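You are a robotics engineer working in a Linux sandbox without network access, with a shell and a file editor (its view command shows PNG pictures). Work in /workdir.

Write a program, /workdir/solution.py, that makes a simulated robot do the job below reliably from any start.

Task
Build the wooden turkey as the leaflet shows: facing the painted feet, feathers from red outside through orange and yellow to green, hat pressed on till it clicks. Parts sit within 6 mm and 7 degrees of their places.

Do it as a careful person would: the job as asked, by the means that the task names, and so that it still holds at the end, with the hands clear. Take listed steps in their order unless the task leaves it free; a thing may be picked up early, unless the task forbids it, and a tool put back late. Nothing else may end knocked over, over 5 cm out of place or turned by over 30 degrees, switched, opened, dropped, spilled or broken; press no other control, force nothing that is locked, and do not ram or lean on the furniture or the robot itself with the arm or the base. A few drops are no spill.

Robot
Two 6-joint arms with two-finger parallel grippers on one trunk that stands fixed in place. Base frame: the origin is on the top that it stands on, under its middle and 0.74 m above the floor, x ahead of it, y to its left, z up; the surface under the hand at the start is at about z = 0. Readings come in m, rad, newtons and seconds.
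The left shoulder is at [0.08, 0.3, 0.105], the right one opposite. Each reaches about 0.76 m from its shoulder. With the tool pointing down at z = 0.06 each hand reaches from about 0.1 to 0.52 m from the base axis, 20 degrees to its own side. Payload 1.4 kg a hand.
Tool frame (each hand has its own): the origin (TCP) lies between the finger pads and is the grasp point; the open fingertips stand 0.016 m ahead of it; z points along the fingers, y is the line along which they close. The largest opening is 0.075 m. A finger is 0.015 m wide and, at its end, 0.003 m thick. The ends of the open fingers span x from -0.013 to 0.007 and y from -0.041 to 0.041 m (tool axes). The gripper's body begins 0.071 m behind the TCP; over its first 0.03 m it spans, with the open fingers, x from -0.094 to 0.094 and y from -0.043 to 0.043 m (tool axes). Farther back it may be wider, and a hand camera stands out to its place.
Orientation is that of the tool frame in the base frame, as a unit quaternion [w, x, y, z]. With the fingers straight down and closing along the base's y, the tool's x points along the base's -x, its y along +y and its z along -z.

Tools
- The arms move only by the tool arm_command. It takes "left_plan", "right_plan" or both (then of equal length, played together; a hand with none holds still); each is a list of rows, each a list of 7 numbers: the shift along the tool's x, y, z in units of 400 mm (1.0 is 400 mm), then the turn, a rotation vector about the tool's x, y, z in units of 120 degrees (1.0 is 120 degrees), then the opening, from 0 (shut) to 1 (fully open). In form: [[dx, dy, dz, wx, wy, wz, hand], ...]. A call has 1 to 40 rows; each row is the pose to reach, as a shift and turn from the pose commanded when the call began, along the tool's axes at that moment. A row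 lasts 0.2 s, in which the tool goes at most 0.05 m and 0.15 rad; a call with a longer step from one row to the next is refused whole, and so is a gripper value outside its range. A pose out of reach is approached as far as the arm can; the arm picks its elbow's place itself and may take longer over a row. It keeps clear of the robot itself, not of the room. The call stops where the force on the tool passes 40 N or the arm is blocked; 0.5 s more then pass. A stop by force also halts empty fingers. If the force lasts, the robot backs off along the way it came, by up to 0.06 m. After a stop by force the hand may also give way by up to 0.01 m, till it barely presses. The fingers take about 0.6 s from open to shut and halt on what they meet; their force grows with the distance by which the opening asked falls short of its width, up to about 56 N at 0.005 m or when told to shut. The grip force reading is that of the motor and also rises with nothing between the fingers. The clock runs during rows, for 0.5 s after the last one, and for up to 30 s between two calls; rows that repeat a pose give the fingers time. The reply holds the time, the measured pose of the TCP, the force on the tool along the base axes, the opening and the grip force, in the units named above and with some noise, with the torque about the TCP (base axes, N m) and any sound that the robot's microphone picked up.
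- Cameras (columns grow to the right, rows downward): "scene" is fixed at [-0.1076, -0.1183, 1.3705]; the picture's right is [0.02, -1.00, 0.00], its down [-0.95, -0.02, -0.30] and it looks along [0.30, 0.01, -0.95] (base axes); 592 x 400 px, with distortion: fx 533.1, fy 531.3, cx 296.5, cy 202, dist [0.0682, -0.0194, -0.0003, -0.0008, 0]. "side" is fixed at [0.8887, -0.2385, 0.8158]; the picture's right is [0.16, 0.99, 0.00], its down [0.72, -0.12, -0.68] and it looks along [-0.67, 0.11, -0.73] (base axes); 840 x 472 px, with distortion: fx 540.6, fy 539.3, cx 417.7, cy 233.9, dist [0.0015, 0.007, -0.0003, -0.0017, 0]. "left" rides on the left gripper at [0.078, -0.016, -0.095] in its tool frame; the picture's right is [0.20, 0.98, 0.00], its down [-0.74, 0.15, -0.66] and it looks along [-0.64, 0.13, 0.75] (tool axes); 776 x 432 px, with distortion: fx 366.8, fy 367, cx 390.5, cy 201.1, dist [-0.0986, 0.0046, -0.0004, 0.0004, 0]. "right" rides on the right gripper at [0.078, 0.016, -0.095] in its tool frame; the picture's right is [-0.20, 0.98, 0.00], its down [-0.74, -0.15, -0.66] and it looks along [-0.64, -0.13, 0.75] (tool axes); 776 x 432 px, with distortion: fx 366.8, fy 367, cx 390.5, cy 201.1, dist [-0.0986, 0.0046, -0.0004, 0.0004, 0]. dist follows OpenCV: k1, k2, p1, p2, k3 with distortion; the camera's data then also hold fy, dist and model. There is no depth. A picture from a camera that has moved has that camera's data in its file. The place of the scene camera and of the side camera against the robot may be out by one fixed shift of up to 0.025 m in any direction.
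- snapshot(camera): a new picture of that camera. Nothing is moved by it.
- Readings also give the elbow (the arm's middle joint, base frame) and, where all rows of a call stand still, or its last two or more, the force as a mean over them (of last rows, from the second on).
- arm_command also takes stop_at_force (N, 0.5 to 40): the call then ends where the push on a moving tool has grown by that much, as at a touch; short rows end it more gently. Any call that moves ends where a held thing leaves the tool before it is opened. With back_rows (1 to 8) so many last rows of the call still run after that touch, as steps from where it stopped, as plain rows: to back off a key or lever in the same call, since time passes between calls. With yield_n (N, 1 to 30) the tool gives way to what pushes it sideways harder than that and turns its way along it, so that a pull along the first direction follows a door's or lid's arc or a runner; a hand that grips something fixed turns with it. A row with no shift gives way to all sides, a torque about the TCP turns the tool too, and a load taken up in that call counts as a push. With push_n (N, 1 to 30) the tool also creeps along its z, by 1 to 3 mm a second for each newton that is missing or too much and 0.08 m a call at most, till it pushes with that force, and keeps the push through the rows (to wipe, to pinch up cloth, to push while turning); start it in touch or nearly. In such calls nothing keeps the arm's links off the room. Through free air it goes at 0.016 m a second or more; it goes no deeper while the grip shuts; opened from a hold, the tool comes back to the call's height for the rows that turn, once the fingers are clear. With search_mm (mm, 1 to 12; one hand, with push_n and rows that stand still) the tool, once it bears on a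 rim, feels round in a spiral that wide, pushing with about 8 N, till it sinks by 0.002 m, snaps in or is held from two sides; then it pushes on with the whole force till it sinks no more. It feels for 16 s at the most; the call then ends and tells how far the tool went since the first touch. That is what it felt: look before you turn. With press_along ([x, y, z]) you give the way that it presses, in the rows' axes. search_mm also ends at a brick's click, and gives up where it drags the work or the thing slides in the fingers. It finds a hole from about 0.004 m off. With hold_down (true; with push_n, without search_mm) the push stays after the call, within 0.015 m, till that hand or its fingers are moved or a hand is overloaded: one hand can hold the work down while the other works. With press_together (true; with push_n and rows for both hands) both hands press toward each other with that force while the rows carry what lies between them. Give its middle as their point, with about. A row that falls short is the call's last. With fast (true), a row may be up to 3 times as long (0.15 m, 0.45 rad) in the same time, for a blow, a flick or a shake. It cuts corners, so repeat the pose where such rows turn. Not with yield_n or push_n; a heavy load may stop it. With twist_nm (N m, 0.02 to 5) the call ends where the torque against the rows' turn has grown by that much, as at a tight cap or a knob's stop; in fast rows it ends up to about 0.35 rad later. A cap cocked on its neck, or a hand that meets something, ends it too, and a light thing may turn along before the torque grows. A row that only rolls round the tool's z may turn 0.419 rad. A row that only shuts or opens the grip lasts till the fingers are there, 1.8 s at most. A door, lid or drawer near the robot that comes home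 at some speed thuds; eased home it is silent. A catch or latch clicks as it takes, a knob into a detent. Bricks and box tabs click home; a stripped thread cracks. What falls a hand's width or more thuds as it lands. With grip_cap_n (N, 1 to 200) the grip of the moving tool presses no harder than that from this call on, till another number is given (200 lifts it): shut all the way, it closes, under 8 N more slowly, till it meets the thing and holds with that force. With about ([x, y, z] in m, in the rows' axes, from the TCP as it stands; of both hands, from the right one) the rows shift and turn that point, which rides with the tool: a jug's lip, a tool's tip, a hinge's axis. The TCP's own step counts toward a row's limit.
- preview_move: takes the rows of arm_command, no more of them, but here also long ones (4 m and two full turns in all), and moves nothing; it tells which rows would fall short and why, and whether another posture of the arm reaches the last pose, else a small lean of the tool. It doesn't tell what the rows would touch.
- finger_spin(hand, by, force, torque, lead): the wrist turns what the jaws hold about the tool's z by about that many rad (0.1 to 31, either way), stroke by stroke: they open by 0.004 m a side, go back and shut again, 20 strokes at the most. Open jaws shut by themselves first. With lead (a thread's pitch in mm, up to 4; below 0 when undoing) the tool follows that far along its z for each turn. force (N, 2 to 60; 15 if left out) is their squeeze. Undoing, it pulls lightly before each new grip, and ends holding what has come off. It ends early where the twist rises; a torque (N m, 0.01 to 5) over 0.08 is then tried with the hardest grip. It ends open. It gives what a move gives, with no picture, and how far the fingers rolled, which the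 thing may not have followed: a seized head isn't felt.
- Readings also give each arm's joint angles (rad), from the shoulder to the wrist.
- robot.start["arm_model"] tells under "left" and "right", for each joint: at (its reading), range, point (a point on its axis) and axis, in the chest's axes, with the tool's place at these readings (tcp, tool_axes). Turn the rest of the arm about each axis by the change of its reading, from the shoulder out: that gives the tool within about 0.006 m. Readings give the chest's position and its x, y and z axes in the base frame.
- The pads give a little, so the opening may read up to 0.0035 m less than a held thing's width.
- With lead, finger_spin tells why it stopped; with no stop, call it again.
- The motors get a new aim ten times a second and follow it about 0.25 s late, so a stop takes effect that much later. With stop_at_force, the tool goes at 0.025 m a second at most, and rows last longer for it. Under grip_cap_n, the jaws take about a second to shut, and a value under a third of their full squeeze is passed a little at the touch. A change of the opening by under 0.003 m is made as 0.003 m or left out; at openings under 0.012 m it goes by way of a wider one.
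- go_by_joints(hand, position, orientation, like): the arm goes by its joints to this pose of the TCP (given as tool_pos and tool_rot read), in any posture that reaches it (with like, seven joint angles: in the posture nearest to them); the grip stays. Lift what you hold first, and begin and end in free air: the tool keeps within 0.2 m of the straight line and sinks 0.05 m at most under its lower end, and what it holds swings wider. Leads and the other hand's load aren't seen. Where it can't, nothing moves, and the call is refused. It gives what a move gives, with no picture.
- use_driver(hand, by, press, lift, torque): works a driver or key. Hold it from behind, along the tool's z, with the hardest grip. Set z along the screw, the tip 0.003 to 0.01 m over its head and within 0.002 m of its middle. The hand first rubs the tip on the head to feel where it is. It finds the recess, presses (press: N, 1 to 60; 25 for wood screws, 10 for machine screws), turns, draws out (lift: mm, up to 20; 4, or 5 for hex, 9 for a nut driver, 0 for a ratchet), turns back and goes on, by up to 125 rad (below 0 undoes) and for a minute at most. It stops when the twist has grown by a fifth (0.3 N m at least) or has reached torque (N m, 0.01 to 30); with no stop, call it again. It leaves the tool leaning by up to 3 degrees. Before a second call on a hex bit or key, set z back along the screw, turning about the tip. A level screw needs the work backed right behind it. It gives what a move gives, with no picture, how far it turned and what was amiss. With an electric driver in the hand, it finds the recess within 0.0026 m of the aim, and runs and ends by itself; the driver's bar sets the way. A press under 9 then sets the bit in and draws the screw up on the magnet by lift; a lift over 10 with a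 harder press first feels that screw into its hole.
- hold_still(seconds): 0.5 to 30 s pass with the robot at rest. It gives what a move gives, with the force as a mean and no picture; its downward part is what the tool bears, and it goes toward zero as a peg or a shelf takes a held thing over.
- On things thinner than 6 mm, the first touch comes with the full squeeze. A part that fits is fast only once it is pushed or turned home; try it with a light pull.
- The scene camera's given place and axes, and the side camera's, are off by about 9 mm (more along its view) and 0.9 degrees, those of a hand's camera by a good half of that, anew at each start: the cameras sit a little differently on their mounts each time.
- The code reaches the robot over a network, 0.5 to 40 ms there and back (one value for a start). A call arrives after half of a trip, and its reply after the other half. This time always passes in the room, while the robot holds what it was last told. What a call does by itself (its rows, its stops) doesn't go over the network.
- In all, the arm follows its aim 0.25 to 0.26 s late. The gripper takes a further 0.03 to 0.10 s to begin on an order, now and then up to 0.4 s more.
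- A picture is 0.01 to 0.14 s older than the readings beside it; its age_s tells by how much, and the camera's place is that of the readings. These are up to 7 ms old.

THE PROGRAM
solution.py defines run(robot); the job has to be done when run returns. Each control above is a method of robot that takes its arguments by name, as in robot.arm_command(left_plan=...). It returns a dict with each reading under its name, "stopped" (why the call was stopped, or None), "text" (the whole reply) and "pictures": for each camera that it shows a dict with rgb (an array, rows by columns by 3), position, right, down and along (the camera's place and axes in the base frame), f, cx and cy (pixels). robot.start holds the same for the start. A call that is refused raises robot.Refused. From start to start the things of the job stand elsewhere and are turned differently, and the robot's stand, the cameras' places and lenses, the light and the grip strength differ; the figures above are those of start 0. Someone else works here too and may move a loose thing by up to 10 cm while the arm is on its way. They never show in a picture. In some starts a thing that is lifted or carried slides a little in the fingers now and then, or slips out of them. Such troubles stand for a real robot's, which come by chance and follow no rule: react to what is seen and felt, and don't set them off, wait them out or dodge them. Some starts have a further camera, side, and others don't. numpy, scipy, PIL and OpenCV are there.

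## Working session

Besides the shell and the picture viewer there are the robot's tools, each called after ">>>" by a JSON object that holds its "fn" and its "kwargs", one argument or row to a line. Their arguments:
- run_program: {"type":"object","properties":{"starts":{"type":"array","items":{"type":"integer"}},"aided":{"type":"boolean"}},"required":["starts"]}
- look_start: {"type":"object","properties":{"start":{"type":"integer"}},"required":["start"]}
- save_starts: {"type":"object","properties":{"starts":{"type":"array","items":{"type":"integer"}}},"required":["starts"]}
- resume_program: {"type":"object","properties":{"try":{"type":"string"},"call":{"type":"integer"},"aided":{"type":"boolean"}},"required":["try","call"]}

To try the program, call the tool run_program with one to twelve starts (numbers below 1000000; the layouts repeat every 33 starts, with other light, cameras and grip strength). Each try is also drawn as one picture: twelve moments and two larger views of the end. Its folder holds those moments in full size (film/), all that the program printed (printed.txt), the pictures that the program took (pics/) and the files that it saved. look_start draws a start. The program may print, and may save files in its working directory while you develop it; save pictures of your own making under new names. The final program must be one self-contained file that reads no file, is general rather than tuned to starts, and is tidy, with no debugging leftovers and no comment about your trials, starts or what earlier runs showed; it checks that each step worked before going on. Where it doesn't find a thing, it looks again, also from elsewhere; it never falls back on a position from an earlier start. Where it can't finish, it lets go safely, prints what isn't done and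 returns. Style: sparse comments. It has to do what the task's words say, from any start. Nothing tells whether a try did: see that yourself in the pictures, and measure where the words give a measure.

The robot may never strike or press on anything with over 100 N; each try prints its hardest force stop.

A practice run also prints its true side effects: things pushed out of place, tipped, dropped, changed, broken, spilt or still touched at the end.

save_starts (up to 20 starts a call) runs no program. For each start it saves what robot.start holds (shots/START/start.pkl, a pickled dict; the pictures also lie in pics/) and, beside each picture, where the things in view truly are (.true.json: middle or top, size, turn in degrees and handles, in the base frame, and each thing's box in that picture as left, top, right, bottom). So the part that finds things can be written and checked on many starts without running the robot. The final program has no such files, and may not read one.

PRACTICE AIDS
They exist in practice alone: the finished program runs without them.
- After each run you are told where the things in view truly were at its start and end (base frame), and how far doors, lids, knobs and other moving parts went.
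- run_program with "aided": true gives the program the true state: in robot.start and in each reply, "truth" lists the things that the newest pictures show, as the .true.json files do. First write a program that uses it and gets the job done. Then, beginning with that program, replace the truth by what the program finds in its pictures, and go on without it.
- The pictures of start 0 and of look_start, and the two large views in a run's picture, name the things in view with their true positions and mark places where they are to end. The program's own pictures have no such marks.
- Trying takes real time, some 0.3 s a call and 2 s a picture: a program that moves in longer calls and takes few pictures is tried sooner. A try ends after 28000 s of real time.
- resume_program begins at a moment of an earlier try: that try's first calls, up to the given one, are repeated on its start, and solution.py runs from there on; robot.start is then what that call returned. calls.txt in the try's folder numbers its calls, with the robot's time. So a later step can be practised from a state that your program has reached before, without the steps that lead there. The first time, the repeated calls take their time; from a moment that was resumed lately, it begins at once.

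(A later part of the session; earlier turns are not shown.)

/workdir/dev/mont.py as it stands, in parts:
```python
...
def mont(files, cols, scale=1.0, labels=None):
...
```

```bash
cd /workdir; cat dev/pkit.py dev/ba.py dev/fit.py dev/ex.py dev/tr.py solution.py; python3 -c "
import pickle
G=pickle.load(open('dev/G.pkl','rb'));print({k:round(v,2) for k,v in G.items()})"
```

```text
import sys; sys.path.insert(0,'/workdir/src')
from b_shapes import *
G=dict(
 stand=dict(ty=45,tw=81.5,td=17,by=-15,bw=41.2,bd=25.2,fx=21,f0=-38,f1=-50,f2=-73.5,ftx=13.5,fty=-68.5,fw=2.5,X=100,Y=80,H=26),
 rack=dict(bx=-1,by=0,bw=41.2,bd=25.2,hx=85,hy=75,hw=11,hd=8,X=115,Y=100,H=26),
 quiver=dict(X=105,Y=65,H=22),
 tail=dict(r=65,c=35,t=24,a1=18,a2=36,a3=54,sw=11,sd=7.5,tw=80,td=16),
 body=dict(r=50,c=42,t=36,tw=40,td=24,tl=14,a=58,sw=11,sd=7.5,hw=11,hd=9),
 hat=dict(rb=22,hb=3,r0=14,r1=12,h=30,b1=10),
 head=dict(r=21,c=52.5,top=70.7,t=16,n0=8,n1=10.7,pr=4,ph=80,tw=9.5,td=8,tl=19.5,ex=8.5,ez=58,er=5),
 wing=dict(x0=-5,x1=-10,z1=4.5,x2=-12.5,z2=10.5,x3=-11,z3=22.5,x4=0,z4=31.5,x5=27,z5=31.6,x6=45,z6=25,x7=62,z7=13,x8=53,z8=4.8,x9=30,t=6,pw=10,pl=21,
    s=5,a0=23,a1=25.8,ax=42,az=18,b0=14.7,b1=17.7,bx=47,bz=13.6,c0=6.5,c1=9.7,cx=51,cz=9),
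 feather=dict(x0=5,x1=14,z1=60,x2=16.2,z2=80,x3=16.4,z3=95,x4=13.2,z4=110,x5=8,z5=120,z6=124,t=6,qw=10,ql=18,r0=12,rw=2,d0=88,d1=98.5,d2=114,dw=5))
def stand(g):
    s=Shape().add(box((-g['X'],g['X']),(-g['Y'],g['Y']),(0,g['H'])),'stand')
    s.mark(at(0,g['ty'],g['H']),oblong(g['tw'],g['td']),'stand',-1).mark(at(0,g['by'],g['H']),oblong(g['bw'],g['bd']),'stand',-1)
    for x in (-g['fx'],g['fx']):
        w=g['fw']
        s.mark(at(x,0,g['H']),stroke((0,g['f0']),(0,g['f1']+2),w,w),'stand',1).mark(at(x,0,g['H']),stroke((0,g['f1']-6),(0,g['f2']),w,w),'stand',1)
        for k in (-1,1):
            a=np.array([0,g['f1']]); b=np.array([k*g['ftx'],g['fty']])
            s.mark(at(x,0,g['H']),stroke(a+0.3*(b-a),b,w,w),'stand',1)
    return s.done()
def rack(g):
    s=Shape().add(box((-g['X'],g['X']),(-g['Y'],g['Y']),(0,g['H'])),'pine')
    return s.mark(at(g['bx'],g['by'],g['H']),oblong(g['bw'],g['bd']),'pine',-1).mark(at(g['hx'],g['hy'],g['H']),oblong(g['hw'],g['hd']),'pine',-1).done()
def quiver(g): return Shape().add(box((-g['X'],g['X']),(-g['Y'],g['Y']),(0,g['H'])),'pine').done()
def tail(g):
    s=Shape().add(plate([(g['r'],0),(-g['r'],0)]+arc(g['r'],g['c'],-90,90,41),g['t']),'pine').add(tenon(g['tw'],g['td'],14,1),'pine')
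    for a in (0,g['a1'],g['a2'],g['a3'],-g['a1'],-g['a2'],-g['a3']):
        s.mark(at(0,0,g['c'],a)@at(0,0,g['r']),oblong(g['sw'],g['sd']),'pine',-1)
    return s.done()
def body(g):
    a=math.degrees(math.acos(-g['c']/g['r']))
    s=Shape().add(plate(arc(g['r'],g['c'],-a,a,61),g['t']),'body').add(tenon(g['tw'],g['td'],g['tl'],1),'body')
    for a in (g['a'],-g['a']): s.mark(at(0,0,g['c'],a)@at(0,0,g['r']),oblong(g['sw'],g['sd']),'body',-1)
    return s.mark(at(0,0,g['c']+g['r']),oblong(g['hw'],g['hd']),'body',-1).done()
def hat(g):
    s=Shape().add(drum((g['rb'],0),(g['rb'],g['hb'])),'black').add(drum((g['r0'],g['hb']),(g['r1'],g['h'])),'black')
    return s.done()
def head(g):
    a=math.degrees(math.acos((g['top']-g['c'])/g['r']))
    s=Shape().add(plate(arc(g['r'],g['c'],a,360-a,31),g['t']),'head').add(plate(mirrored([(g['n0'],0),(g['n1'],35)]),g['t']),'head')
    s.add(tenon(g['tw'],g['td'],g['tl'],1),'head').add(drum((g['pr'],g['top']),(g['pr'],g['ph']),count=16),'wing')
    for k in (-1,1): s.mark(face(-g['t']/2),np.array(arc(g['er'],g['ez'],0,330,12))+[k*g['ex'],0],'head',1,2.5)
    return s.done()
def wing(g):
    s=Shape().add(plate([(g['x0'],0),(g['x9'],0)]+[(g[f'x{i}'],g[f'z{i}']) for i in range(1,9)],g['t']),'wing').add(tenon(g['pw'],g['t'],g['pl'],1),'wing')
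    for y in (-1,1):
        for c in 'abc':
            a,b,t=np.array([(g['s'],g[c+'0']),(g['s'],g[c+'1']),(g[c+'x'],g[c+'z'])])
            s.mark(face(y*g['t']/2),[a,b,t],'wing',-1,2)
    return s.done()
def feather(g,paint='orange'):
    s=Shape().add(plate(mirrored([(g['x0'],0)]+[(g[f'x{i}'],g[f'z{i}']) for i in range(1,6)]+[(0,g['z6'])]),g['t']),paint).add(tenon(g['qw'],g['t'],g['ql'],1),paint)
    for y in (-1,1):
        s.mark(face(y*g['t']/2),stroke((0,g['r0']),(0,g['d0']),g['rw'],g['rw']),paint,1)
        s.mark(face(y*g['t']/2),mirrored([(0,g['d0']),(g['dw'],g['d1']),(0,g['d2'])]),paint,1,4)
    return s.done()
def make(n,G):
    if n in('red','orange','yellow','green'): return feather(G['feather'],n)
    return globals()[n](G[n])
def group(n): return 'feather' if n in('red','orange','yellow','green') else n
ALL=['stand','rack','quiver','tail','body','hat','head','wing','red','orange','yellow','green']
from fit import *
import pkit, copy, os
from scipy.spatial import cKDTree
G=pickle.load(open('G.pkl','rb')) if os.path.exists('G.pkl') else pkit.G
S={n:pkit.make(n,G) for n in pkit.ALL}
cams=pickle.load(open('cams.pkl','rb'))
# variables: poses dict id->T with prior (T0, sigma)
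P={};P0={};SG={}; pics=[]
def var(i,T,s): P[i]=T;P0[i]=T;SG[i]=np.array(s,float)
def lock(v,n,T,scene,sig):
    o=Outline(v,S[n],T,scene(T))
    if len(o)<8: return T,0
    for f in (1,0.3):
        c=pose(S[n].middle); m=[adj(c)@np.diag(sig)*f]; z=search([o],[T],m,rng); z=refine([o],[T],m,z); T=T@step(m[0]@z)
        o=Outline(v,S[n],T,scene(T))
        if len(o)<8: return T,0
    return T,o.support(T)
for run in ['005_start16','005_start4']:
    D=pickle.load(open(f'/workdir/runs/{run}/shots.pkl','rb')); things=truth_poses(D['truth'],S)
    bal={h:np.array([0.05,0.05,4.9,1])*0.01 for h in HANDS}
    for j,(n,T) in enumerate(things):
        flat=n in('stand','rack','quiver','body','hat')
        var((run,j),T,[1e-3,1e-3,1e-4,1e-4,1e-4,0.01] if flat and abs(T[2,2])>0.9 else [2e-3]*3+[0.04]*3)
    for k,s in enumerate(D['shots']):
        if (run,k) not in cams: continue
        h=s['cam']; v=View(h,s['pic'],bal[h]); var((run,'c',k),cams[run,k],[0.01]*3+[0.05]*3)
        pics.append(dict(v=v,cam=(run,'c',k),things=[(n,(run,j)) for j,(n,T) in enumerate(things)],fg=[(fingers(s['last'][h+'_gripper_width']),inv(CAM[h]))],h=h,s=s))
# held parts seen by the other hand
for run,items in [('007_start16',[(5,'wing'),(6,'wing'),(7,'wing'),(9,'head'),(11,'head'),(12,'head'),(13,'head'),(14,'head'),(19,'orange'),(20,'orange'),(21,'orange'),(22,'orange'),(17,'orange'),(23,'tail'),(15,'hat')])]:
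    D=pickle.load(open(f'/workdir/runs/{run}/shots.pkl','rb')); things=truth_poses(D['truth'],S)
    for k,n in items:
        s=D['shots'][k]; h=s['cam']; v=View(h,s['pic'],np.array([0.05,0.05,4.9,1])*0.3)
        g=[x for x in D['shots'] if x['tag']==n+'grip'][0]; gh=g['cam']
        T=[T for m,T in things if m==n][1 if n=='orange' else 0]
        F=forward(gh,s['q'][gh]); rel=inv(forward(gh,g['q'][gh]))@T; T=inv(v.given)@F@rel
        own=(fingers(s['last'][h+'_gripper_width']),inv(CAM[h])); oth=fingers(s['last'][gh+'_gripper_width'])
        sc=lambda T:[(S[n],T),own]+([(oth,T@inv(rel))] if gh!=h else [])
        best=max((lock(v,n,T,sc,[0.008]*3+[0.07]*3) for i in range(4)),key=lambda a:a[1])
        print(k,n,round(best[1],2),end='; ')
        var((run,'c',k),np.eye(4),[1e-6]*6); var((run,k),best[0],[0.01]*3+[0.1]*3)
        pics.append(dict(v=v,cam=(run,'c',k),things=[(n,(run,k))],fg=sc(best[0])[1:],h=None))
ids={i:6*j for j,i in enumerate(P)}; pid={}
for g in G:
    for p in G[g]: pid[g,p]=6*len(P)+len(pid)
N=6*len(P)+len(pid)
for it,spread in enumerate([4,4,3,3,2,2,1.5,1.2,1,1]):
    S={n:pkit.make(n,G) for n in pkit.ALL}; dP={}
    for g in G:
        n='orange' if g=='feather' else g; out=[]
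        for p in G[g]:
            G2=copy.deepcopy(G); G2[g][p]+=0.01; s2=pkit.make(n,G2)
            key=lambda s:np.hstack([s.points,(s.n1+s.n2)*0.003,np.abs(unit(s.tangent))*0.003,s.kind[:,None]==MARK])
            j=cKDTree(key(s2)).query(key(S[n]))[1]; d=(s2.points[j]-S[n].points)/0.01
            t=unit(S[n].tangent); d-=t*(d*t).sum(1,keepdims=True); d[np.linalg.norm(d,axis=1)>0.004]=0
            out.append(d)
        dP[g]=np.stack(out,-1)
    H=np.zeros((N,N)); b=np.zeros(N); tot=[];
    for i,o in ids.items():
        w=1/SG[i]**2; H[o:o+6,o:o+6]+=np.diag(w); b[o:o+6]-=w*unstep(inv(P0[i])@P[i])
    for (g,p),o in pid.items(): H[o,o]+=1/1.5**2+2; b[o]-=(G[g][p]-pkit.G[g][p])/1.5**2
    for pc in pics:
        C=inv(P[pc['cam']]); scene=[(S[n],C@P[i]) for n,i in pc['things']]+pc['fg']; pc['outs']=[];pc['poses']=[];pc['names']=[]
        for n,i in pc['things']:
            T=C@P[i]
            if np.linalg.norm(T[:3,3])>0.55: continue
            o=Outline(pc['v'],S[n],T,scene,3)
            if len(o)<8: continue
            o.measure(T,spread); r,J=o.residuals(T); g=pkit.group(n)
            Jp=np.einsum('ni,nip->np',J[:,:3],dP[g][o.index])
            Jf=np.hstack([J,-J@adj(inv(T)),Jp]); ix=np.r_[ids[i]:ids[i]+6,ids[pc['cam']]:ids[pc['cam']]+6,[pid[g,p] for p in G[g]]]
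            w=o.quality*o.weight/(1+(r/(0.6*spread))**2)**2/0.5**2
            H[np.ix_(ix,ix)]+=Jf.T@(Jf*w[:,None]); b[ix]+=Jf.T@(w*r); tot.append(r[o.quality>0.2]); pc['outs'].append(o);pc['poses'].append(T);pc['names'].append(n)
    dx=np.linalg.solve(H,b)
    for i,o in ids.items(): P[i]=P[i]@step(dx[o:o+6])
    for (g,p),o in pid.items(): G[g][p]+=dx[o]
    r=np.concatenate(tot); print(it,len(r),np.median(np.abs(r)).round(3),(np.abs(r)<1).mean().round(3),end=' | ')
sd=np.sqrt(np.diag(np.linalg.inv(H))); print()
for g in G: print(g,' '.join(f"{p}={G[g][p]:.2f}"+('?' if sd[pid[g,p]]>0.2 else '') for p in G[g]))
pickle.dump(G,open('G.pkl','wb'))
for pc in pics:
    if pc['h']: cams[pc['cam'][0],pc['cam'][2]]=P[pc['cam']]
pickle.dump(cams,open('cams.pkl','wb')); pickle.dump(P,open('P.pkl','wb'))
col={}
for pc in pics:
    cv2.imwrite(f"o_{pc['cam'][0][:3]}{pc['cam'][0][9:]}_{pc['cam'][2]}.png",draw(pc['v'],pc['outs'],pc['poses'],2))
import sys; sys.path.insert(0,'/workdir/src')
from d_vision import *
import c_kit, pickle, time
from mont import mont
np.set_printoptions(precision=2,suppress=True,linewidth=170)
rng=np.random.default_rng(0)
CAM={'left':step(np.array([0.078,-0.016,-0.095,-0.598,-0.489,1.304])),'right':step(np.array([0.078,0.016,-0.095,-0.5155,-0.634,1.689]))}
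def adj(T):
    A=np.zeros((6,6)); R=T[:3,:3]; A[:3,:3]=A[3:,3:]=R; A[:3,3:]=skew(T[:3,3])@R; return A
def fingers(w):
    s=Shape()
    for g in (-1,1):
        s.add([(x,g*(w*500+y),z) for x,y,z in [(-15,-3,20),(12,-3,20),(12,8,20),(-15,8,20),(15,-3,-75),(15,32,-60),(15,32,-75),(-95,-3,-75),(-95,20,-75)]],'black',False)
    s.add(box((-90,12),(-50,50),(-110,-70)),'black',False)
    return s.done()
def refine(outs,poses,modes,z,iters=(3,2,1.2,1.0)):
    """poses[k]@step(modes[k]@z), z ~ N(0,1)"""
    for spread in iters:
        for o,T,m in zip(outs,poses,modes): o.measure(T@step(m@z),spread)
        for it in range(3):
            H=np.eye(len(z)); b=-z.copy()
            for o,T,m in zip(outs,poses,modes):
                r,J=o.residuals(T@step(m@z)); J=J@m
                w=o.quality*o.weight/(1+(r/(0.5*spread))**2)**2/0.5**2
                H+=J.T@(J*w[:,None]); b+=J.T@(w*r)
            z=z+np.linalg.solve(H,b)
    return z
def draw(view,outs,poses,scale=2,crop=True):
    im=cv2.resize(view.rgb[...,::-1].astype(np.uint8),None,fx=scale,fy=scale,interpolation=cv2.INTER_CUBIC)
    for o,T in zip(outs,poses):
        px=(o.pixels(T)+0.5)*scale-0.5
        try: r=o.residuals(T)[0]; good=(np.abs(r)<1.2)&(o.quality>0.2)
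        except Exception: good=np.ones(len(px),bool)
        for p,g,v in zip(px,good,o.vague): cv2.circle(im,tuple(np.rint(p*8).astype(int)),8,((255,255,0) if v else (0,255,0)) if g else (255,0,255),-1,cv2.LINE_AA,3)
    return im
def rectify(view,T,x,y,ppm):
    """T: plane frame in camera. x,y ranges mm; returns image with y up and mm grid"""
    xs=np.arange(x[0],x[1],1/ppm); ys=np.arange(y[1],y[0],-1/ppm)
    P=np.stack([*np.meshgrid(xs,ys),np.zeros((len(ys),len(xs)))],-1)/1000
    im=cv2.remap(view.rgb,view.pixel(apply(T,P)).astype(np.float32),None,cv2.INTER_CUBIC)
    im=np.clip(im*1.5,0,255).astype(np.uint8)[...,::-1].copy(); g=im.copy()
    for a in range(int(math.ceil(x[0]/10))*10,int(x[1]),10):
        c=int((a-x[0])*ppm); g[:,c]=(255,255,0); cv2.putText(im,str(a),(c-8,12),0,0.35,(0,255,255),1); cv2.putText(g,str(a),(c-8,12),0,0.35,(0,255,255),1)
    for a in range(int(math.ceil(y[0]/10+0.01))*10,int(y[1]),10):
        c=int((y[1]-a)*ppm); g[c]=(255,255,0); cv2.putText(im,str(a),(0,c+4),0,0.35,(0,255,255),1); cv2.putText(g,str(a),(0,c+4),0,0.35,(0,255,255),1)
    return cv2.addWeighted(im,0.65,g,0.35,0)
NAMES={'turkey stand':'stand','tail block':'tail','turkey body':'body','turkey wing':'wing','turkey head':'head','turkey hat':'hat','feather holder':'quiver','parts holder':'rack'}
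def truth_poses(truth,S):
    out=[]
    for t in truth:
        n=NAMES.get(t['name'],'feather' if 'feather' in t['name'] else None)
        if n is None: continue
        R=rot(Z*rad(t['yaw']))
        if t['tilt']>30: R=R@rot(X*rad(t['tilt'] if t['tilt']<89 or n!='head' else -90))
        key=t['name'].split()[0] if n=='feather' and t['name'].split()[0] in S else n
        out.append((key,pose(t['centre'],R)@pose(-S[key].middle)))
    return out
"""exploration helpers (dev only)"""
import sys; sys.path.insert(0,'/workdir/src')
from a_base import *
import pickle
CAM={'left':step(np.array([0.078,-0.016,-0.095,-0.598,-0.489,1.304])),'right':step(np.array([0.078,0.016,-0.095,-0.5155,-0.634,1.689]))}
def spheres(hand,q):
    F=link_frames(hand,q); out=[];r=[]
    def add(i,p,rr): out.append(F[...,i,:3,:3]@np.array(p,float)+F[...,i,:3,3]); r.append(rr)
    for z in (0.1,0.18,0.264): add(1,[0,0,z],0.05)
    for z in (0.06,0.12,0.18,0.245): add(2,[-0.06,0,z],0.045)
    add(3,[-0.04,0,0.074],0.045); add(4,[0,0,0],0.045); add(5,[0,0,0.05],0.04)
    for y in (-1,1):
        add(6,[0,y*0.042,0.008],0.012); add(6,[-0.01,y*0.047,-0.02],0.02); add(6,[-0.03,y*0.05,-0.055],0.03); add(6,[-0.065,y*0.03,-0.08],0.03)
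    add(6,CAMERA_AT[hand],0.025); add(6,[0.03,0,-0.11],0.025)
    return np.stack(out,-2),np.array(r)
def boxes(truth):
    B=[]
    for t in truth:
        s=np.array(t['size'])/2; c=np.array(t['centre'])
        if t['tilt']>30: s=np.array([0.055,0.055,0.025])
        B.append((pose(c,rot(Z*rad(t['yaw']))),s))
    B.append((pose([0,1.0,0]),np.array([2,0.5,2])))
    B.append((pose([0,0,-0.5]),np.array([2,2,0.5])))
    B.append((pose([-0.1,0,0.3]),np.array([0.1,0.06,0.6])))
    return B
def clear(hand,q,B):
    P,r=spheres(hand,q); d=np.full(P.shape[:-2],1.0)
    for T,s in B:
        e=np.abs(apply(inv(T),P))-s
        d=np.minimum(d,(np.linalg.norm(np.maximum(e,0),axis=-1)+np.minimum(e.max(-1),0)-r).min(-1))
    return d
def line(a,b): 
    n=int(np.abs(a-b).max()/0.03)+2
    return a+np.linspace(0,1,n)[:,None]*(b-a)
rng=np.random.default_rng(0)
def plan(hand,a,b,B,m=0.02):
    m=min(m,clear(hand,a,B)-0.003,clear(hand,b,B)-0.003)
    ok=lambda u,v: clear(hand,line(u,v),B).min()>m
    if ok(a,b): return [a,b]
    for k in range(1500):
        s=0.2+k/1500
        u=np.clip(a+rng.normal(size=6)*s,Q_LOW+.05,Q_HIGH-.05); v=np.clip(b+rng.normal(size=6)*s,Q_LOW+.05,Q_HIGH-.05)
        u[0]=a[0];v[0]=b[0]
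        if ok(a,u) and ok(v,b) and ok(u,v): return [a,u,v,b]
class Ex:
    def __init__(s,robot):
        s.robot=robot; s.last=robot.start; s.shots=[]; s.cmd={}
        s.truth=robot.start['truth']; s.B=boxes(s.truth)
        if not any('leaf' in t['name'] for t in s.truth): s.B.append((pose([0.66,-0.15,0.13]),np.array([0.15,0.3,0.14])))
        for h in HANDS:
            T=forward(h,s.q(h)); s.last=robot.go_by_joints(hand=h,position=T[:3,3].tolist(),orientation=Rotation.from_matrix(T[:3,:3]).as_quat(scalar_first=True).tolist()); s.cmd[h]=T
        s.open={'left':1,'right':1}
    def q(s,h): return joints_of(h,s.last[h+'_joint angles'])
    def thing(s,n,k=0): return [t for t in s.truth if n in t['name']][k]
    def rows(s,h,Ts,**kw):
        for i in range(0,len(Ts),40):
            R=[]
            for T in Ts[i:i+40]:
                v=unstep(inv(s.cmd[h])@T); R.append([*(v[:3]/0.4),*(v[3:]/rad(120)),s.open[h]])
            s.last=s.robot.arm_command(**{h+'_plan':np.array(R).tolist()},**kw); s.cmd[h]=T
            if s.last['stopped']: print('STOP',s.last['stopped'])
    def go(s,h,q):
        o='left' if h=='right' else 'right'
        P,r=spheres(o,s.q(o)); B=s.B+[(pose(p),np.ones(3)*x*0.9) for p,x in zip(P,r)]
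        p=plan(h,inverse(h,s.cmd[h])[0],q,B)
        if p is None: print('no path'); return False
        Ts=[]; last=s.cmd[h]
        Q=np.concatenate([u+np.linspace(0,1,300)[:,None]*(v-u) for u,v in zip(p,p[1:])])
        for T in forward(h,Q):
            d,a=gap(last,T)
            if d>0.04 or a>0.13: Ts.append(T); last=T
        Ts+=[T]*5
        s.rows(h,Ts); return True
    def snap(s,c,tag):
        p=s.robot.snapshot(camera=c)['pictures'][c]
        s.shots.append(dict(tag=tag,cam=c,pic=p,q={h:s.q(h) for h in HANDS},cmd=dict(s.cmd),last={k:v for k,v in s.last.items() if k!='pictures'}))
        cv2.imwrite(f's{len(s.shots)-1:02d}_{tag}.png',p['rgb'][...,::-1])
    def view(s,h,target,az,el,dist,tag,tol=20):
        n=6000
        a=rad(az)+rng.uniform(-1,1,n)*rad(tol)/max(0.2,math.cos(rad(el))); e=rad(el)+rng.uniform(-1,1,n)*rad(tol)*0.6
        d=np.stack([np.cos(a)*np.cos(e),np.sin(a)*np.cos(e),np.sin(e)],-1)
        D=dist*rng.uniform(0.95,1.3,n); 
        ray=unit(np.stack([rng.uniform(0.1,0.3,n)*rng.choice([-1,1],n),rng.uniform(-0.25,-0.15,n),np.ones(n)],-1))
        def basis(z,y): x=unit(np.cross(y,z)); return np.stack([x,np.cross(z,x),z],-1)
        Rw=basis(-d,rng.normal(size=(n,3))); Rc=basis(ray,np.broadcast_to(Y,(n,3)))
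        C=np.tile(np.eye(4),(n,1,1)); C[:,:3,:3]=Rw@np.swapaxes(Rc,1,2); C[:,:3,3]=np.array(target)+d*D[:,None]
        q,room=inverse(h,C@inv(CAM[h])); ok=room>0.06
        o='left' if h=='right' else 'right'; P,r=spheres(o,s.q(o))
        if ok.any(): ok[ok]=clear(h,q[ok],s.B+[(pose(p),np.ones(3)*x*0.9) for p,x in zip(P,r)]+[(pose(target),np.ones(3)*0.03)])>0.018
        if not ok.any(): print('no view',tag,az,el); return
        d0=np.array([math.cos(rad(az))*math.cos(rad(el)),math.sin(rad(az))*math.cos(rad(el)),math.sin(rad(el))])
        cost=np.linalg.norm(d-d0,axis=1)+D/dist; cost[~ok]=99
        if s.go(h,q[cost.argmin()]): s.snap(h,tag)
    def lin(s,h,T,v=0.02,**kw):
        d,a=gap(s.cmd[h],T); n=int(max(d/v,a/0.1))+1
        s.rows(h,[blend(s.cmd[h],T,(i+1)/n) for i in range(n)]+[T]*3,**kw)
    def grip(s,h,o): s.open[h]=o; s.rows(h,[s.cmd[h]]*6); print('grip',s.last[h+'_gripper_width'],s.last[h+'_gripper_force'])
    def save(s): pickle.dump(dict(shots=s.shots,truth=s.truth),open('shots.pkl','wb'))
import json,os,pickle,numpy as np
ss=sorted(int(s) for s in os.listdir('shots'))
def things(s):
    best=[]
    for c in ['scene','side','left','right']:
        f=f'shots/{s}/pics/000_{c}.true.json'
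        if not os.path.exists(f): continue
        for t in json.load(open(f))['things']:
            if not any(b['name']==t['name'] and b['centre']==t['centre'] for b in best): best.append(t)
    return best
if __name__=='__main__':
  for n in ['turkey stand','turkey body','turkey head','turkey hat','parts holder','feather holder']:
    print(n)
    print(' | '.join(f"{s}:{t['centre'][0]:.2f},{t['centre'][1]:.2f},{t['centre'][2]:.3f} y{t['yaw']:.0f} t{t['tilt']}" for s in ss for t in things(s) if t['name']==n))
  print(set((t['name'],tuple(t['size'])) for s in ss for t in things(s)))
import sys; sys.path.insert(0,'/workdir/dev')
from ex import *
def run(robot):
    e=Ex(robot)
    R,L='right','left'
    park=np.array([0,-0.3,1.7,1.2,0,0])
    e.go(L,park); e.go(R,park); e.grip(L,0); e.grip(R,0)
    B=e.B; e.B=[b for b in B if b[0][0,3]<0.6]
    for p in ([0.68,0.0,0.2],[0.68,-0.2,0.2],[0.6,-0.2,0.06]):
        e.view(R,p,180,45,0.19,'leaflet',tol=15)
    e.go(R,park); e.B=B
    show={R:frame([0.3,-0.05,0.24],[0.6,0.5,-0.5],[-1,1,0]), L:frame([0.3,0.05,0.24],[0.6,-0.5,-0.5],[1,1,0])}
    def pull(h,name,k,dz,dx=0,dist=0.17,lift=0.045):
        o=L if h==R else R
        t=e.thing(name,k); Tt=pose(t['centre'],rot(Z*rad(t['yaw'])))
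        best=None
        for sg in (1,-1):
            for a in np.arange(-50,51,5):
                G=Tt@pose([dx,0,dz])@turn(Y,rad(a))@frame([0,0,0],-Z,sg*(X if name=='head' else Y))
                room=min(inverse(h,G)[1],inverse(h,shifted(G,[0,0,lift]))[1])
                if room>0.02 and (best is None or abs(a)<best[0]): best=(abs(a),G)
        if best is None: return
        G=best[1]; print(name,best[0])
        e.grip(h,0.9 if name=='head' else 0.6)
        e.go(h,inverse(h,shifted(G,[0,0,lift]))[0]); e.lin(h,G); e.grip(h,0); e.snap(h,name+'grip'); e.lin(h,shifted(G,[0,0,lift]))
        q=inverse(h,show[h])[0]; e.go(h,q); e.snap(h,name+'held')
        P=show[h]@inv(G)@Tt; c=P[:3,3]
        n=show[h][:3,1]*np.sign(show[h][1,1])*(1 if h==R else -1); z=show[h][:3,2]; x=show[h][:3,0]
        for d in (n,n+z*0.7,n*0.5+z,z+n*0.4+x*0.7,z+n*0.4-x*0.7,z-0.3*n):
            d=unit(d); e.view(o,c,math.degrees(math.atan2(d[1],d[0])),math.degrees(math.asin(d[2])),dist,name)
        e.go(o,park)
        e.go(h,inverse(h,shifted(G,[0,0,lift]))[0]); e.lin(h,shifted(G,[0,0,0.02])); e.grip(h,0.9); e.go(h,park); e.grip(h,0)
    pull(R,'wing',0,0.02,dist=0.15)
    pull(R,'head',0,0.008,dist=0.16)
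    pull(L,'hat',0,0.01,dist=0.14)
    pull(L,'orange',1,0.06,dist=0.2)
    pull(R,'tail',0,0.035,dist=0.22,lift=0.03)
    e.save()Traceback (most recent call last):
  File "<string>", line 3, in <module>
    G=pickle.load(open('dev/G.pkl','rb'));print({k:round(v,2) for k,v in G.items()})
                                                   ~~~~~^^^^^
TypeError: type dict doesn't define __round__ method
```

View /workdir/start0/pics/000_side.png

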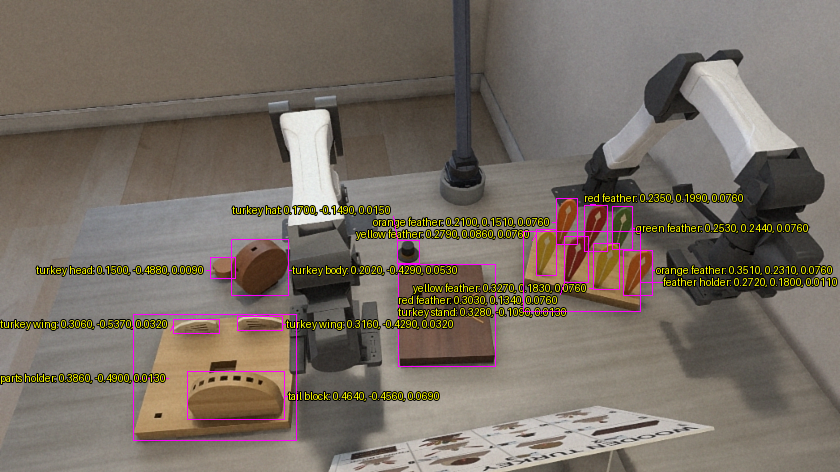

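View /workdir/start0/pics/000_scene.png

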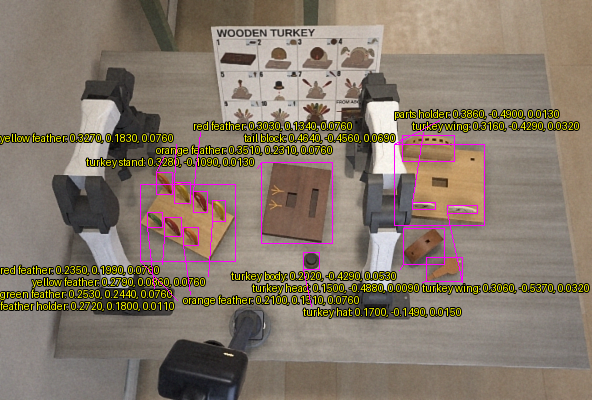

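```bash
cd /workdir; python3 -c "
import pickle
G=pickle.load(open('dev/G.pkl','rb'))
for g in G: print(g,{k:round(float(v),2) for k,v in G[g].items()})
"; cat start0/pics/000_scene.true.json 2>/dev/null | head -50; ls start0/pics runs runs/*; cat shots/0/pics/000_scene.true.json | head -c 3000; cat dev/t5.py dev/mont.py
```

```text
stand {'ty': 44.87, 'tw': 81.07, 'td': 17.09, 'by': -15.25, 'bw': 41.01, 'bd': 24.91, 'fx': 20.82, 'f0': -37.78, 'f1': -50.04, 'f2': -72.87, 'ftx': 13.62, 'fty': -68.2, 'fw': 2.0, 'X': 99.91, 'Y': 79.78, 'H': 23.85}
rack {'bx': -0.03, 'by': -0.15, 'bw': 41.58, 'bd': 25.53, 'hx': 85.12, 'hy': 74.98, 'hw': 10.66, 'hd': 7.16, 'X': 114.93, 'Y': 100.08, 'H': 25.07}
quiver {'X': 105.23, 'Y': 65.01, 'H': 21.59}
tail {'r': 64.64, 'c': 34.47, 't': 23.77, 'a1': 16.92, 'a2': 33.12, 'a3': 49.16, 'sw': 10.14, 'sd': 7.0, 'tw': 80.0, 'td': 16.0}
body {'r': 49.6, 'c': 41.53, 't': 35.53, 'tw': 39.73, 'td': 23.89, 'tl': 14.06, 'a': 57.01, 'sw': 6.42, 'sd': 6.8, 'hw': 10.19, 'hd': 6.86}
hat {'rb': 22.1, 'hb': 2.75, 'r0': 14.63, 'r1': 12.0, 'h': 29.48, 'b1': 10.0}
head {'r': 20.9, 'c': 51.87, 'top': 70.36, 't': 15.46, 'n0': 7.88, 'n1': 10.63, 'pr': 4.02, 'ph': 78.89, 'tw': 9.01, 'td': 6.11, 'tl': 20.36, 'ex': 7.54, 'ez': 57.06, 'er': 4.71}
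wing {'x0': -5.2, 'x1': -9.7, 'z1': 4.65, 'x2': -12.8, 'z2': 8.55, 'x3': -11.92, 'z3': 22.8, 'x4': 0.02, 'z4': 31.76, 'x5': 20.15, 'z5': 32.42, 'x6': 45.8, 'z6': 24.14, 'x7': 61.26, 'z7': 12.36, 'x8': 51.13, 'z8': 4.77, 'x9': 30.11, 't': 5.95, 'pw': 8.9, 'pl': 20.55, 's': 3.89, 'a0': 22.89, 'a1': 25.79, 'ax': 49.88, 'az': 15.85, 'b0': 14.84, 'b1': 17.74, 'bx': 55.55, 'bz': 12.3, 'c0': 6.86, 'c1': 9.74, 'cx': 60.12, 'cz': 8.7}
feather {'x0': 3.65, 'x1': 13.01, 'z1': 55.91, 'x2': 16.31, 'z2': 82.22, 'x3': 16.33, 'z3': 96.35, 'x4': 13.18, 'z4': 110.45, 'x5': 7.24, 'z5': 121.1, 'z6': 125.94, 't': 5.77, 'qw': 8.99, 'ql': 15.69, 'r0': 15.8, 'rw': 1.85, 'd0': 86.67, 'd1': 99.36, 'd2': 115.03, 'dw': 5.03}
runs:
003_start12
004_start0
005_start16
005_start4
006_start16
007_start16

runs/003_start12:
pics

runs/004_start0:
calls.txt
film
film.png
pics
printed.txt
solution.py

runs/005_start16:
calls.txt
film
film.png
pics
printed.txt
s00_tail.png
s01_tail.png
s02_tail.png
s03_tail.png
s04_tail.png
s05_tail.png
s06_tail.png
s07_wing.png
s08_wing.png
s09_wing.png
s10_wing.png
s11_body.png
s12_body.png
s13_body.png
s14_head.png
s15_head.png
s16_parts holder.png
s17_hat.png
s18_hat.png
s19_hat.png
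s20_hat.png
s21_orange.png
s22_orange.png
s23_orange.png
s24_feather holder.png
s25_feather holder.png
s26_feather holder.png
s27_feather holder.png
shots.pkl
solution.py

runs/005_start4:
calls.txt
film
film.png
pics
printed.txt
s00_body.png
s01_body.png
s02_body.png
s03_body.png
s04_body.png
s05_stand.png
s06_stand.png
s07_stand.png
s08_stand.png
s09_stand.png
shots.pkl
solution.py

runs/006_start16:
calls.txt
film
film.png
pics
printed.txt
s00_fingers.png
s01_fingers.png
s02_fingers.png
s03_fingers.png
s04_fingers.png
s05_fingers.png
s06_fingers.png
s07_fingers.png
s08_gripper.png
s09_side.png
s10_gripper.png
s11_side.png
s12_gripper.png
s13_side.png
s14_gripper.png
s15_side.png
s16_wingpre.png
s17_winggrip.png
s18_wingheld.png
s19_wingheld.png
s20_wing.png
s21_orangepre.png
s22_orangegrip.png
s23_orangeheld.png
s24_orangeheld.png
s25_orange.png
s26_orange.png
s27_orange.png
solution.py

runs/007_start16:
calls.txt
film
film.png
pics
printed.txt
s00_leaflet.png
s01_leaflet.png
s02_leaflet.png
s03_winggrip.png
s04_wingheld.png
s05_wing.png
s06_wing.png
s07_wing.png
s08_wing.png
s09_headgrip.png
s10_headheld.png
s11_head.png
s12_head.png
s13_head.png
s14_head.png
s15_hatgrip.png
s16_hatheld.png
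s17_orangegrip.png
s18_orangeheld.png
s19_orange.png
s20_orange.png
s21_orange.png
s22_orange.png
s23_tailgrip.png
s24_tailheld.png
s25_tail.png
s26_tail.png
s27_tail.png
s28_tail.png
shots.pkl
solution.py

start0/pics:
000_left.json
000_left.png
000_right.json
000_right.png
000_scene.json
000_scene.png
000_side.json
000_side.png
{"time_s": 0.0, "things": [{"name": "turkey stand", "centre": [0.328, -0.109, 0.013], "size": [0.2, 0.16, 0.026], "yaw": 173.0, "tilt": 0, "foot_top_z": [0.0, 0.026], "box": [261, 162, 332, 243]}, {"name": "tail block", "centre": [0.464, -0.456, 0.069], "size": [0.13, 0.024, 0.114], "yaw": -95.0, "tilt": 0, "foot_top_z": [0.012, 0.126], "box": [402, 135, 454, 161]}, {"name": "turkey body", "centre": [0.202, -0.429, 0.053], "size": [0.1, 0.036, 0.106], "yaw": 127.0, "tilt": 0, "foot_top_z": [0.0, 0.106], "box": [403, 228, 444, 264]}, {"name": "turkey wing", "centre": [0.316, -0.429, 0.032], "size": [0.075, 0.006, 0.054], "yaw": 85.0, "tilt": 0, "foot_top_z": [0.005, 0.059], "box": [412, 202, 435, 209]}, {"name": "turkey wing", "centre": [0.306, -0.537, 0.032], "size": [0.075, 0.006, 0.054], "yaw": -95.0, "tilt": 0, "foot_top_z": [0.005, 0.059], "box": [447, 205, 477, 213]}, {"name": "turkey head", "centre": [0.15, -0.488, 0.009], "size": [0.042, 0.026, 0.1], "yaw": 29.0, "tilt": 78, "foot_top_z": [-0.014, 0.033], "box": [426, 257, 462, 281]}, {"name": "red feather", "centre": [0.235, 0.199, 0.076], "size": [0.033, 0.006, 0.142], "yaw": -117.0, "tilt": 2, "foot_top_z": [0.005, 0.147], "box": [164, 217, 181, 236]}, {"name": "orange feather", "centre": [0.351, 0.231, 0.076], "size": [0.033, 0.006, 0.142], "yaw": -117.0, "tilt": 2, "foot_top_z": [0.005, 0.147], "box": [156, 172, 172, 194]}, {"name": "yellow feather", "centre": [0.279, 0.086, 0.076],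 "size": [0.033, 0.006, 0.142], "yaw": -117.0, "tilt": 2, "foot_top_z": [0.005, 0.147], "box": [212, 200, 225, 221]}, {"name": "green feather", "centre": [0.253, 0.244, 0.076], "size": [0.033, 0.006, 0.142], "yaw": -117.0, "tilt": 5, "foot_top_z": [0.004, 0.148], "box": [147, 212, 162, 227]}, {"name": "yellow feather", "centre": [0.327, 0.183, 0.076], "size": [0.033, 0.006, 0.142], "yaw": -117.0, "tilt": 2, "foot_top_z": [0.005, 0.147], "box": [174, 182, 190, 203]}, {"name": "orange feather", "centre": [0.21, 0.151, 0.076], "size": [0.033, 0.006, 0.142], "yaw": -117.0, "tilt": 2, "foot_top_z": [0.005, 0.147], "box": [183, 227, 198, 245]}, {"name": "red feather", "centre": [0.303, 0.134, 0.076], "size": [0.033, 0.006, 0.142], "yaw": -117.0, "tilt": 2, "foot_top_z": [0.005, 0.147], "box": [193, 191, 207, 212]}, {"name": "turkey hat", "centre": [0.17, -0.149, 0.015], "size": [0.044, 0.044, 0.03], "yaw": 123.0, "tilt": 0, "foot_top_z": [0.0, 0.03], "box": [303, 252, 319, 269]}, {"name": "feather holder", "centre": [0.272, 0.18, 0.011], "size": [0.21, 0.13, 0.022], "yaw": -117.0, "tilt": 0, "foot_top_z": [0.0, 0.022], "box": [140, 184, 235, 261]}, {"name": "parts holder", "centre": [0.386, -0.49, 0.013], "size": [0.23, 0.2, 0.026], "yaw": -95.0, "tilt": 0, "foot_top_z": [0.0, 0.026], "box": [394, 144, 484, 225]}]}from fit import *
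import pkit
G=pickle.load(open('G.pkl','rb')); P=pickle.load(open('P.pkl','rb')); S={n:pkit.make(n,G) for n in pkit.ALL}
def U(run,k,name,r,c,w,ppm=8,own=False):
    D=pickle.load(open(f'/workdir/runs/{run}/shots.pkl','rb')); v=View('x',D['shots'][k]['pic'],np.array([0.05,0.05,4.9,1]))
    j=[n for n,T in truth_poses(D['truth'],S)].index(name)
    T=inv(P[run,'c',k])@P[run,k if own else j]
    A=np.radians(np.arange(-80,80,0.1)); ys=np.arange(w,-w,-1/ppm)
    a,y=np.meshgrid(A,ys); Q=np.stack([r*np.sin(a),y,c+r*np.cos(a)],-1)/1000
    im=cv2.remap(v.rgb,v.pixel(apply(T,Q)).astype(np.float32),None,cv2.INTER_CUBIC)
    im=np.clip(im*1.8,0,255).astype(np.uint8)[...,::-1].copy()
    for d in range(-75,80,5):
        x=(d+80)*10; im[:14,x]=(255,255,0); im[-14:,x]=(255,255,0); cv2.putText(im,str(d),(x-8,26),0,0.4,(0,255,255),1)
    e=inv(T)[:3,3]; cv2.putText(im,f'{k} eye at {math.degrees(math.atan2(e[0],e[2]-c/1000)):.0f}',(0,60),0,0.6,(0,0,255),2)
    return im
A='005_start16'
ims=[U(A,k,'tail',65,35,10) for k in (0,1,2,4,5)]+[U('007_start16',23,'tail',65,35,10,own=True)]+[U(A,k,'body',50,42,10) for k in (11,12,8)]+[U('005_start4',1,'body',50,42,10)]
cv2.imwrite('a.png',np.vstack(ims))
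import cv2, numpy as np, sys, glob
def mont(files, cols, scale=1.0, labels=None):
    ims=[cv2.imread(f) if isinstance(f,str) else f for f in files]
    ims=[cv2.resize(i,None,fx=scale,fy=scale,interpolation=cv2.INTER_CUBIC if scale>1 else cv2.INTER_AREA) for i in ims]
    h=max(i.shape[0] for i in ims); w=max(i.shape[1] for i in ims)
    rows=(len(ims)+cols-1)//cols
    out=np.zeros((rows*h,cols*w,3),np.uint8)
    for k,i in enumerate(ims):
        r,c=divmod(k,cols); out[r*h:r*h+i.shape[0],c*w:c*w+i.shape[1]]=i
        if labels: cv2.putText(out,str(labels[k]),(c*w+4,r*h+18),0,0.6,(0,255,255),2)
    return out
```

```bash
cd /workdir/dev; python3 -c "
from mont import *
r='/workdir/runs/007_start16/'
cv2.imwrite('a.png',mont([r+'s00_leaflet.png',r+'s01_leaflet.png',r+'s02_leaflet.png',r+'s04_wingheld.png'],2,1.3))
r='/workdir/runs/006_start16/'
import glob
f=sorted(glob.glob(r+'s*.png'))
cv2.imwrite('b.png',mont(f[0:1]+f[3:4]+f[4:5]+f[7:8]+f[8:16],3,0.85,[x.split('/')[-1] for x in f[0:1]+f[3:4]+f[4:5]+f[7:8]+f[8:16]]))
"
```

```text
(no output)
```

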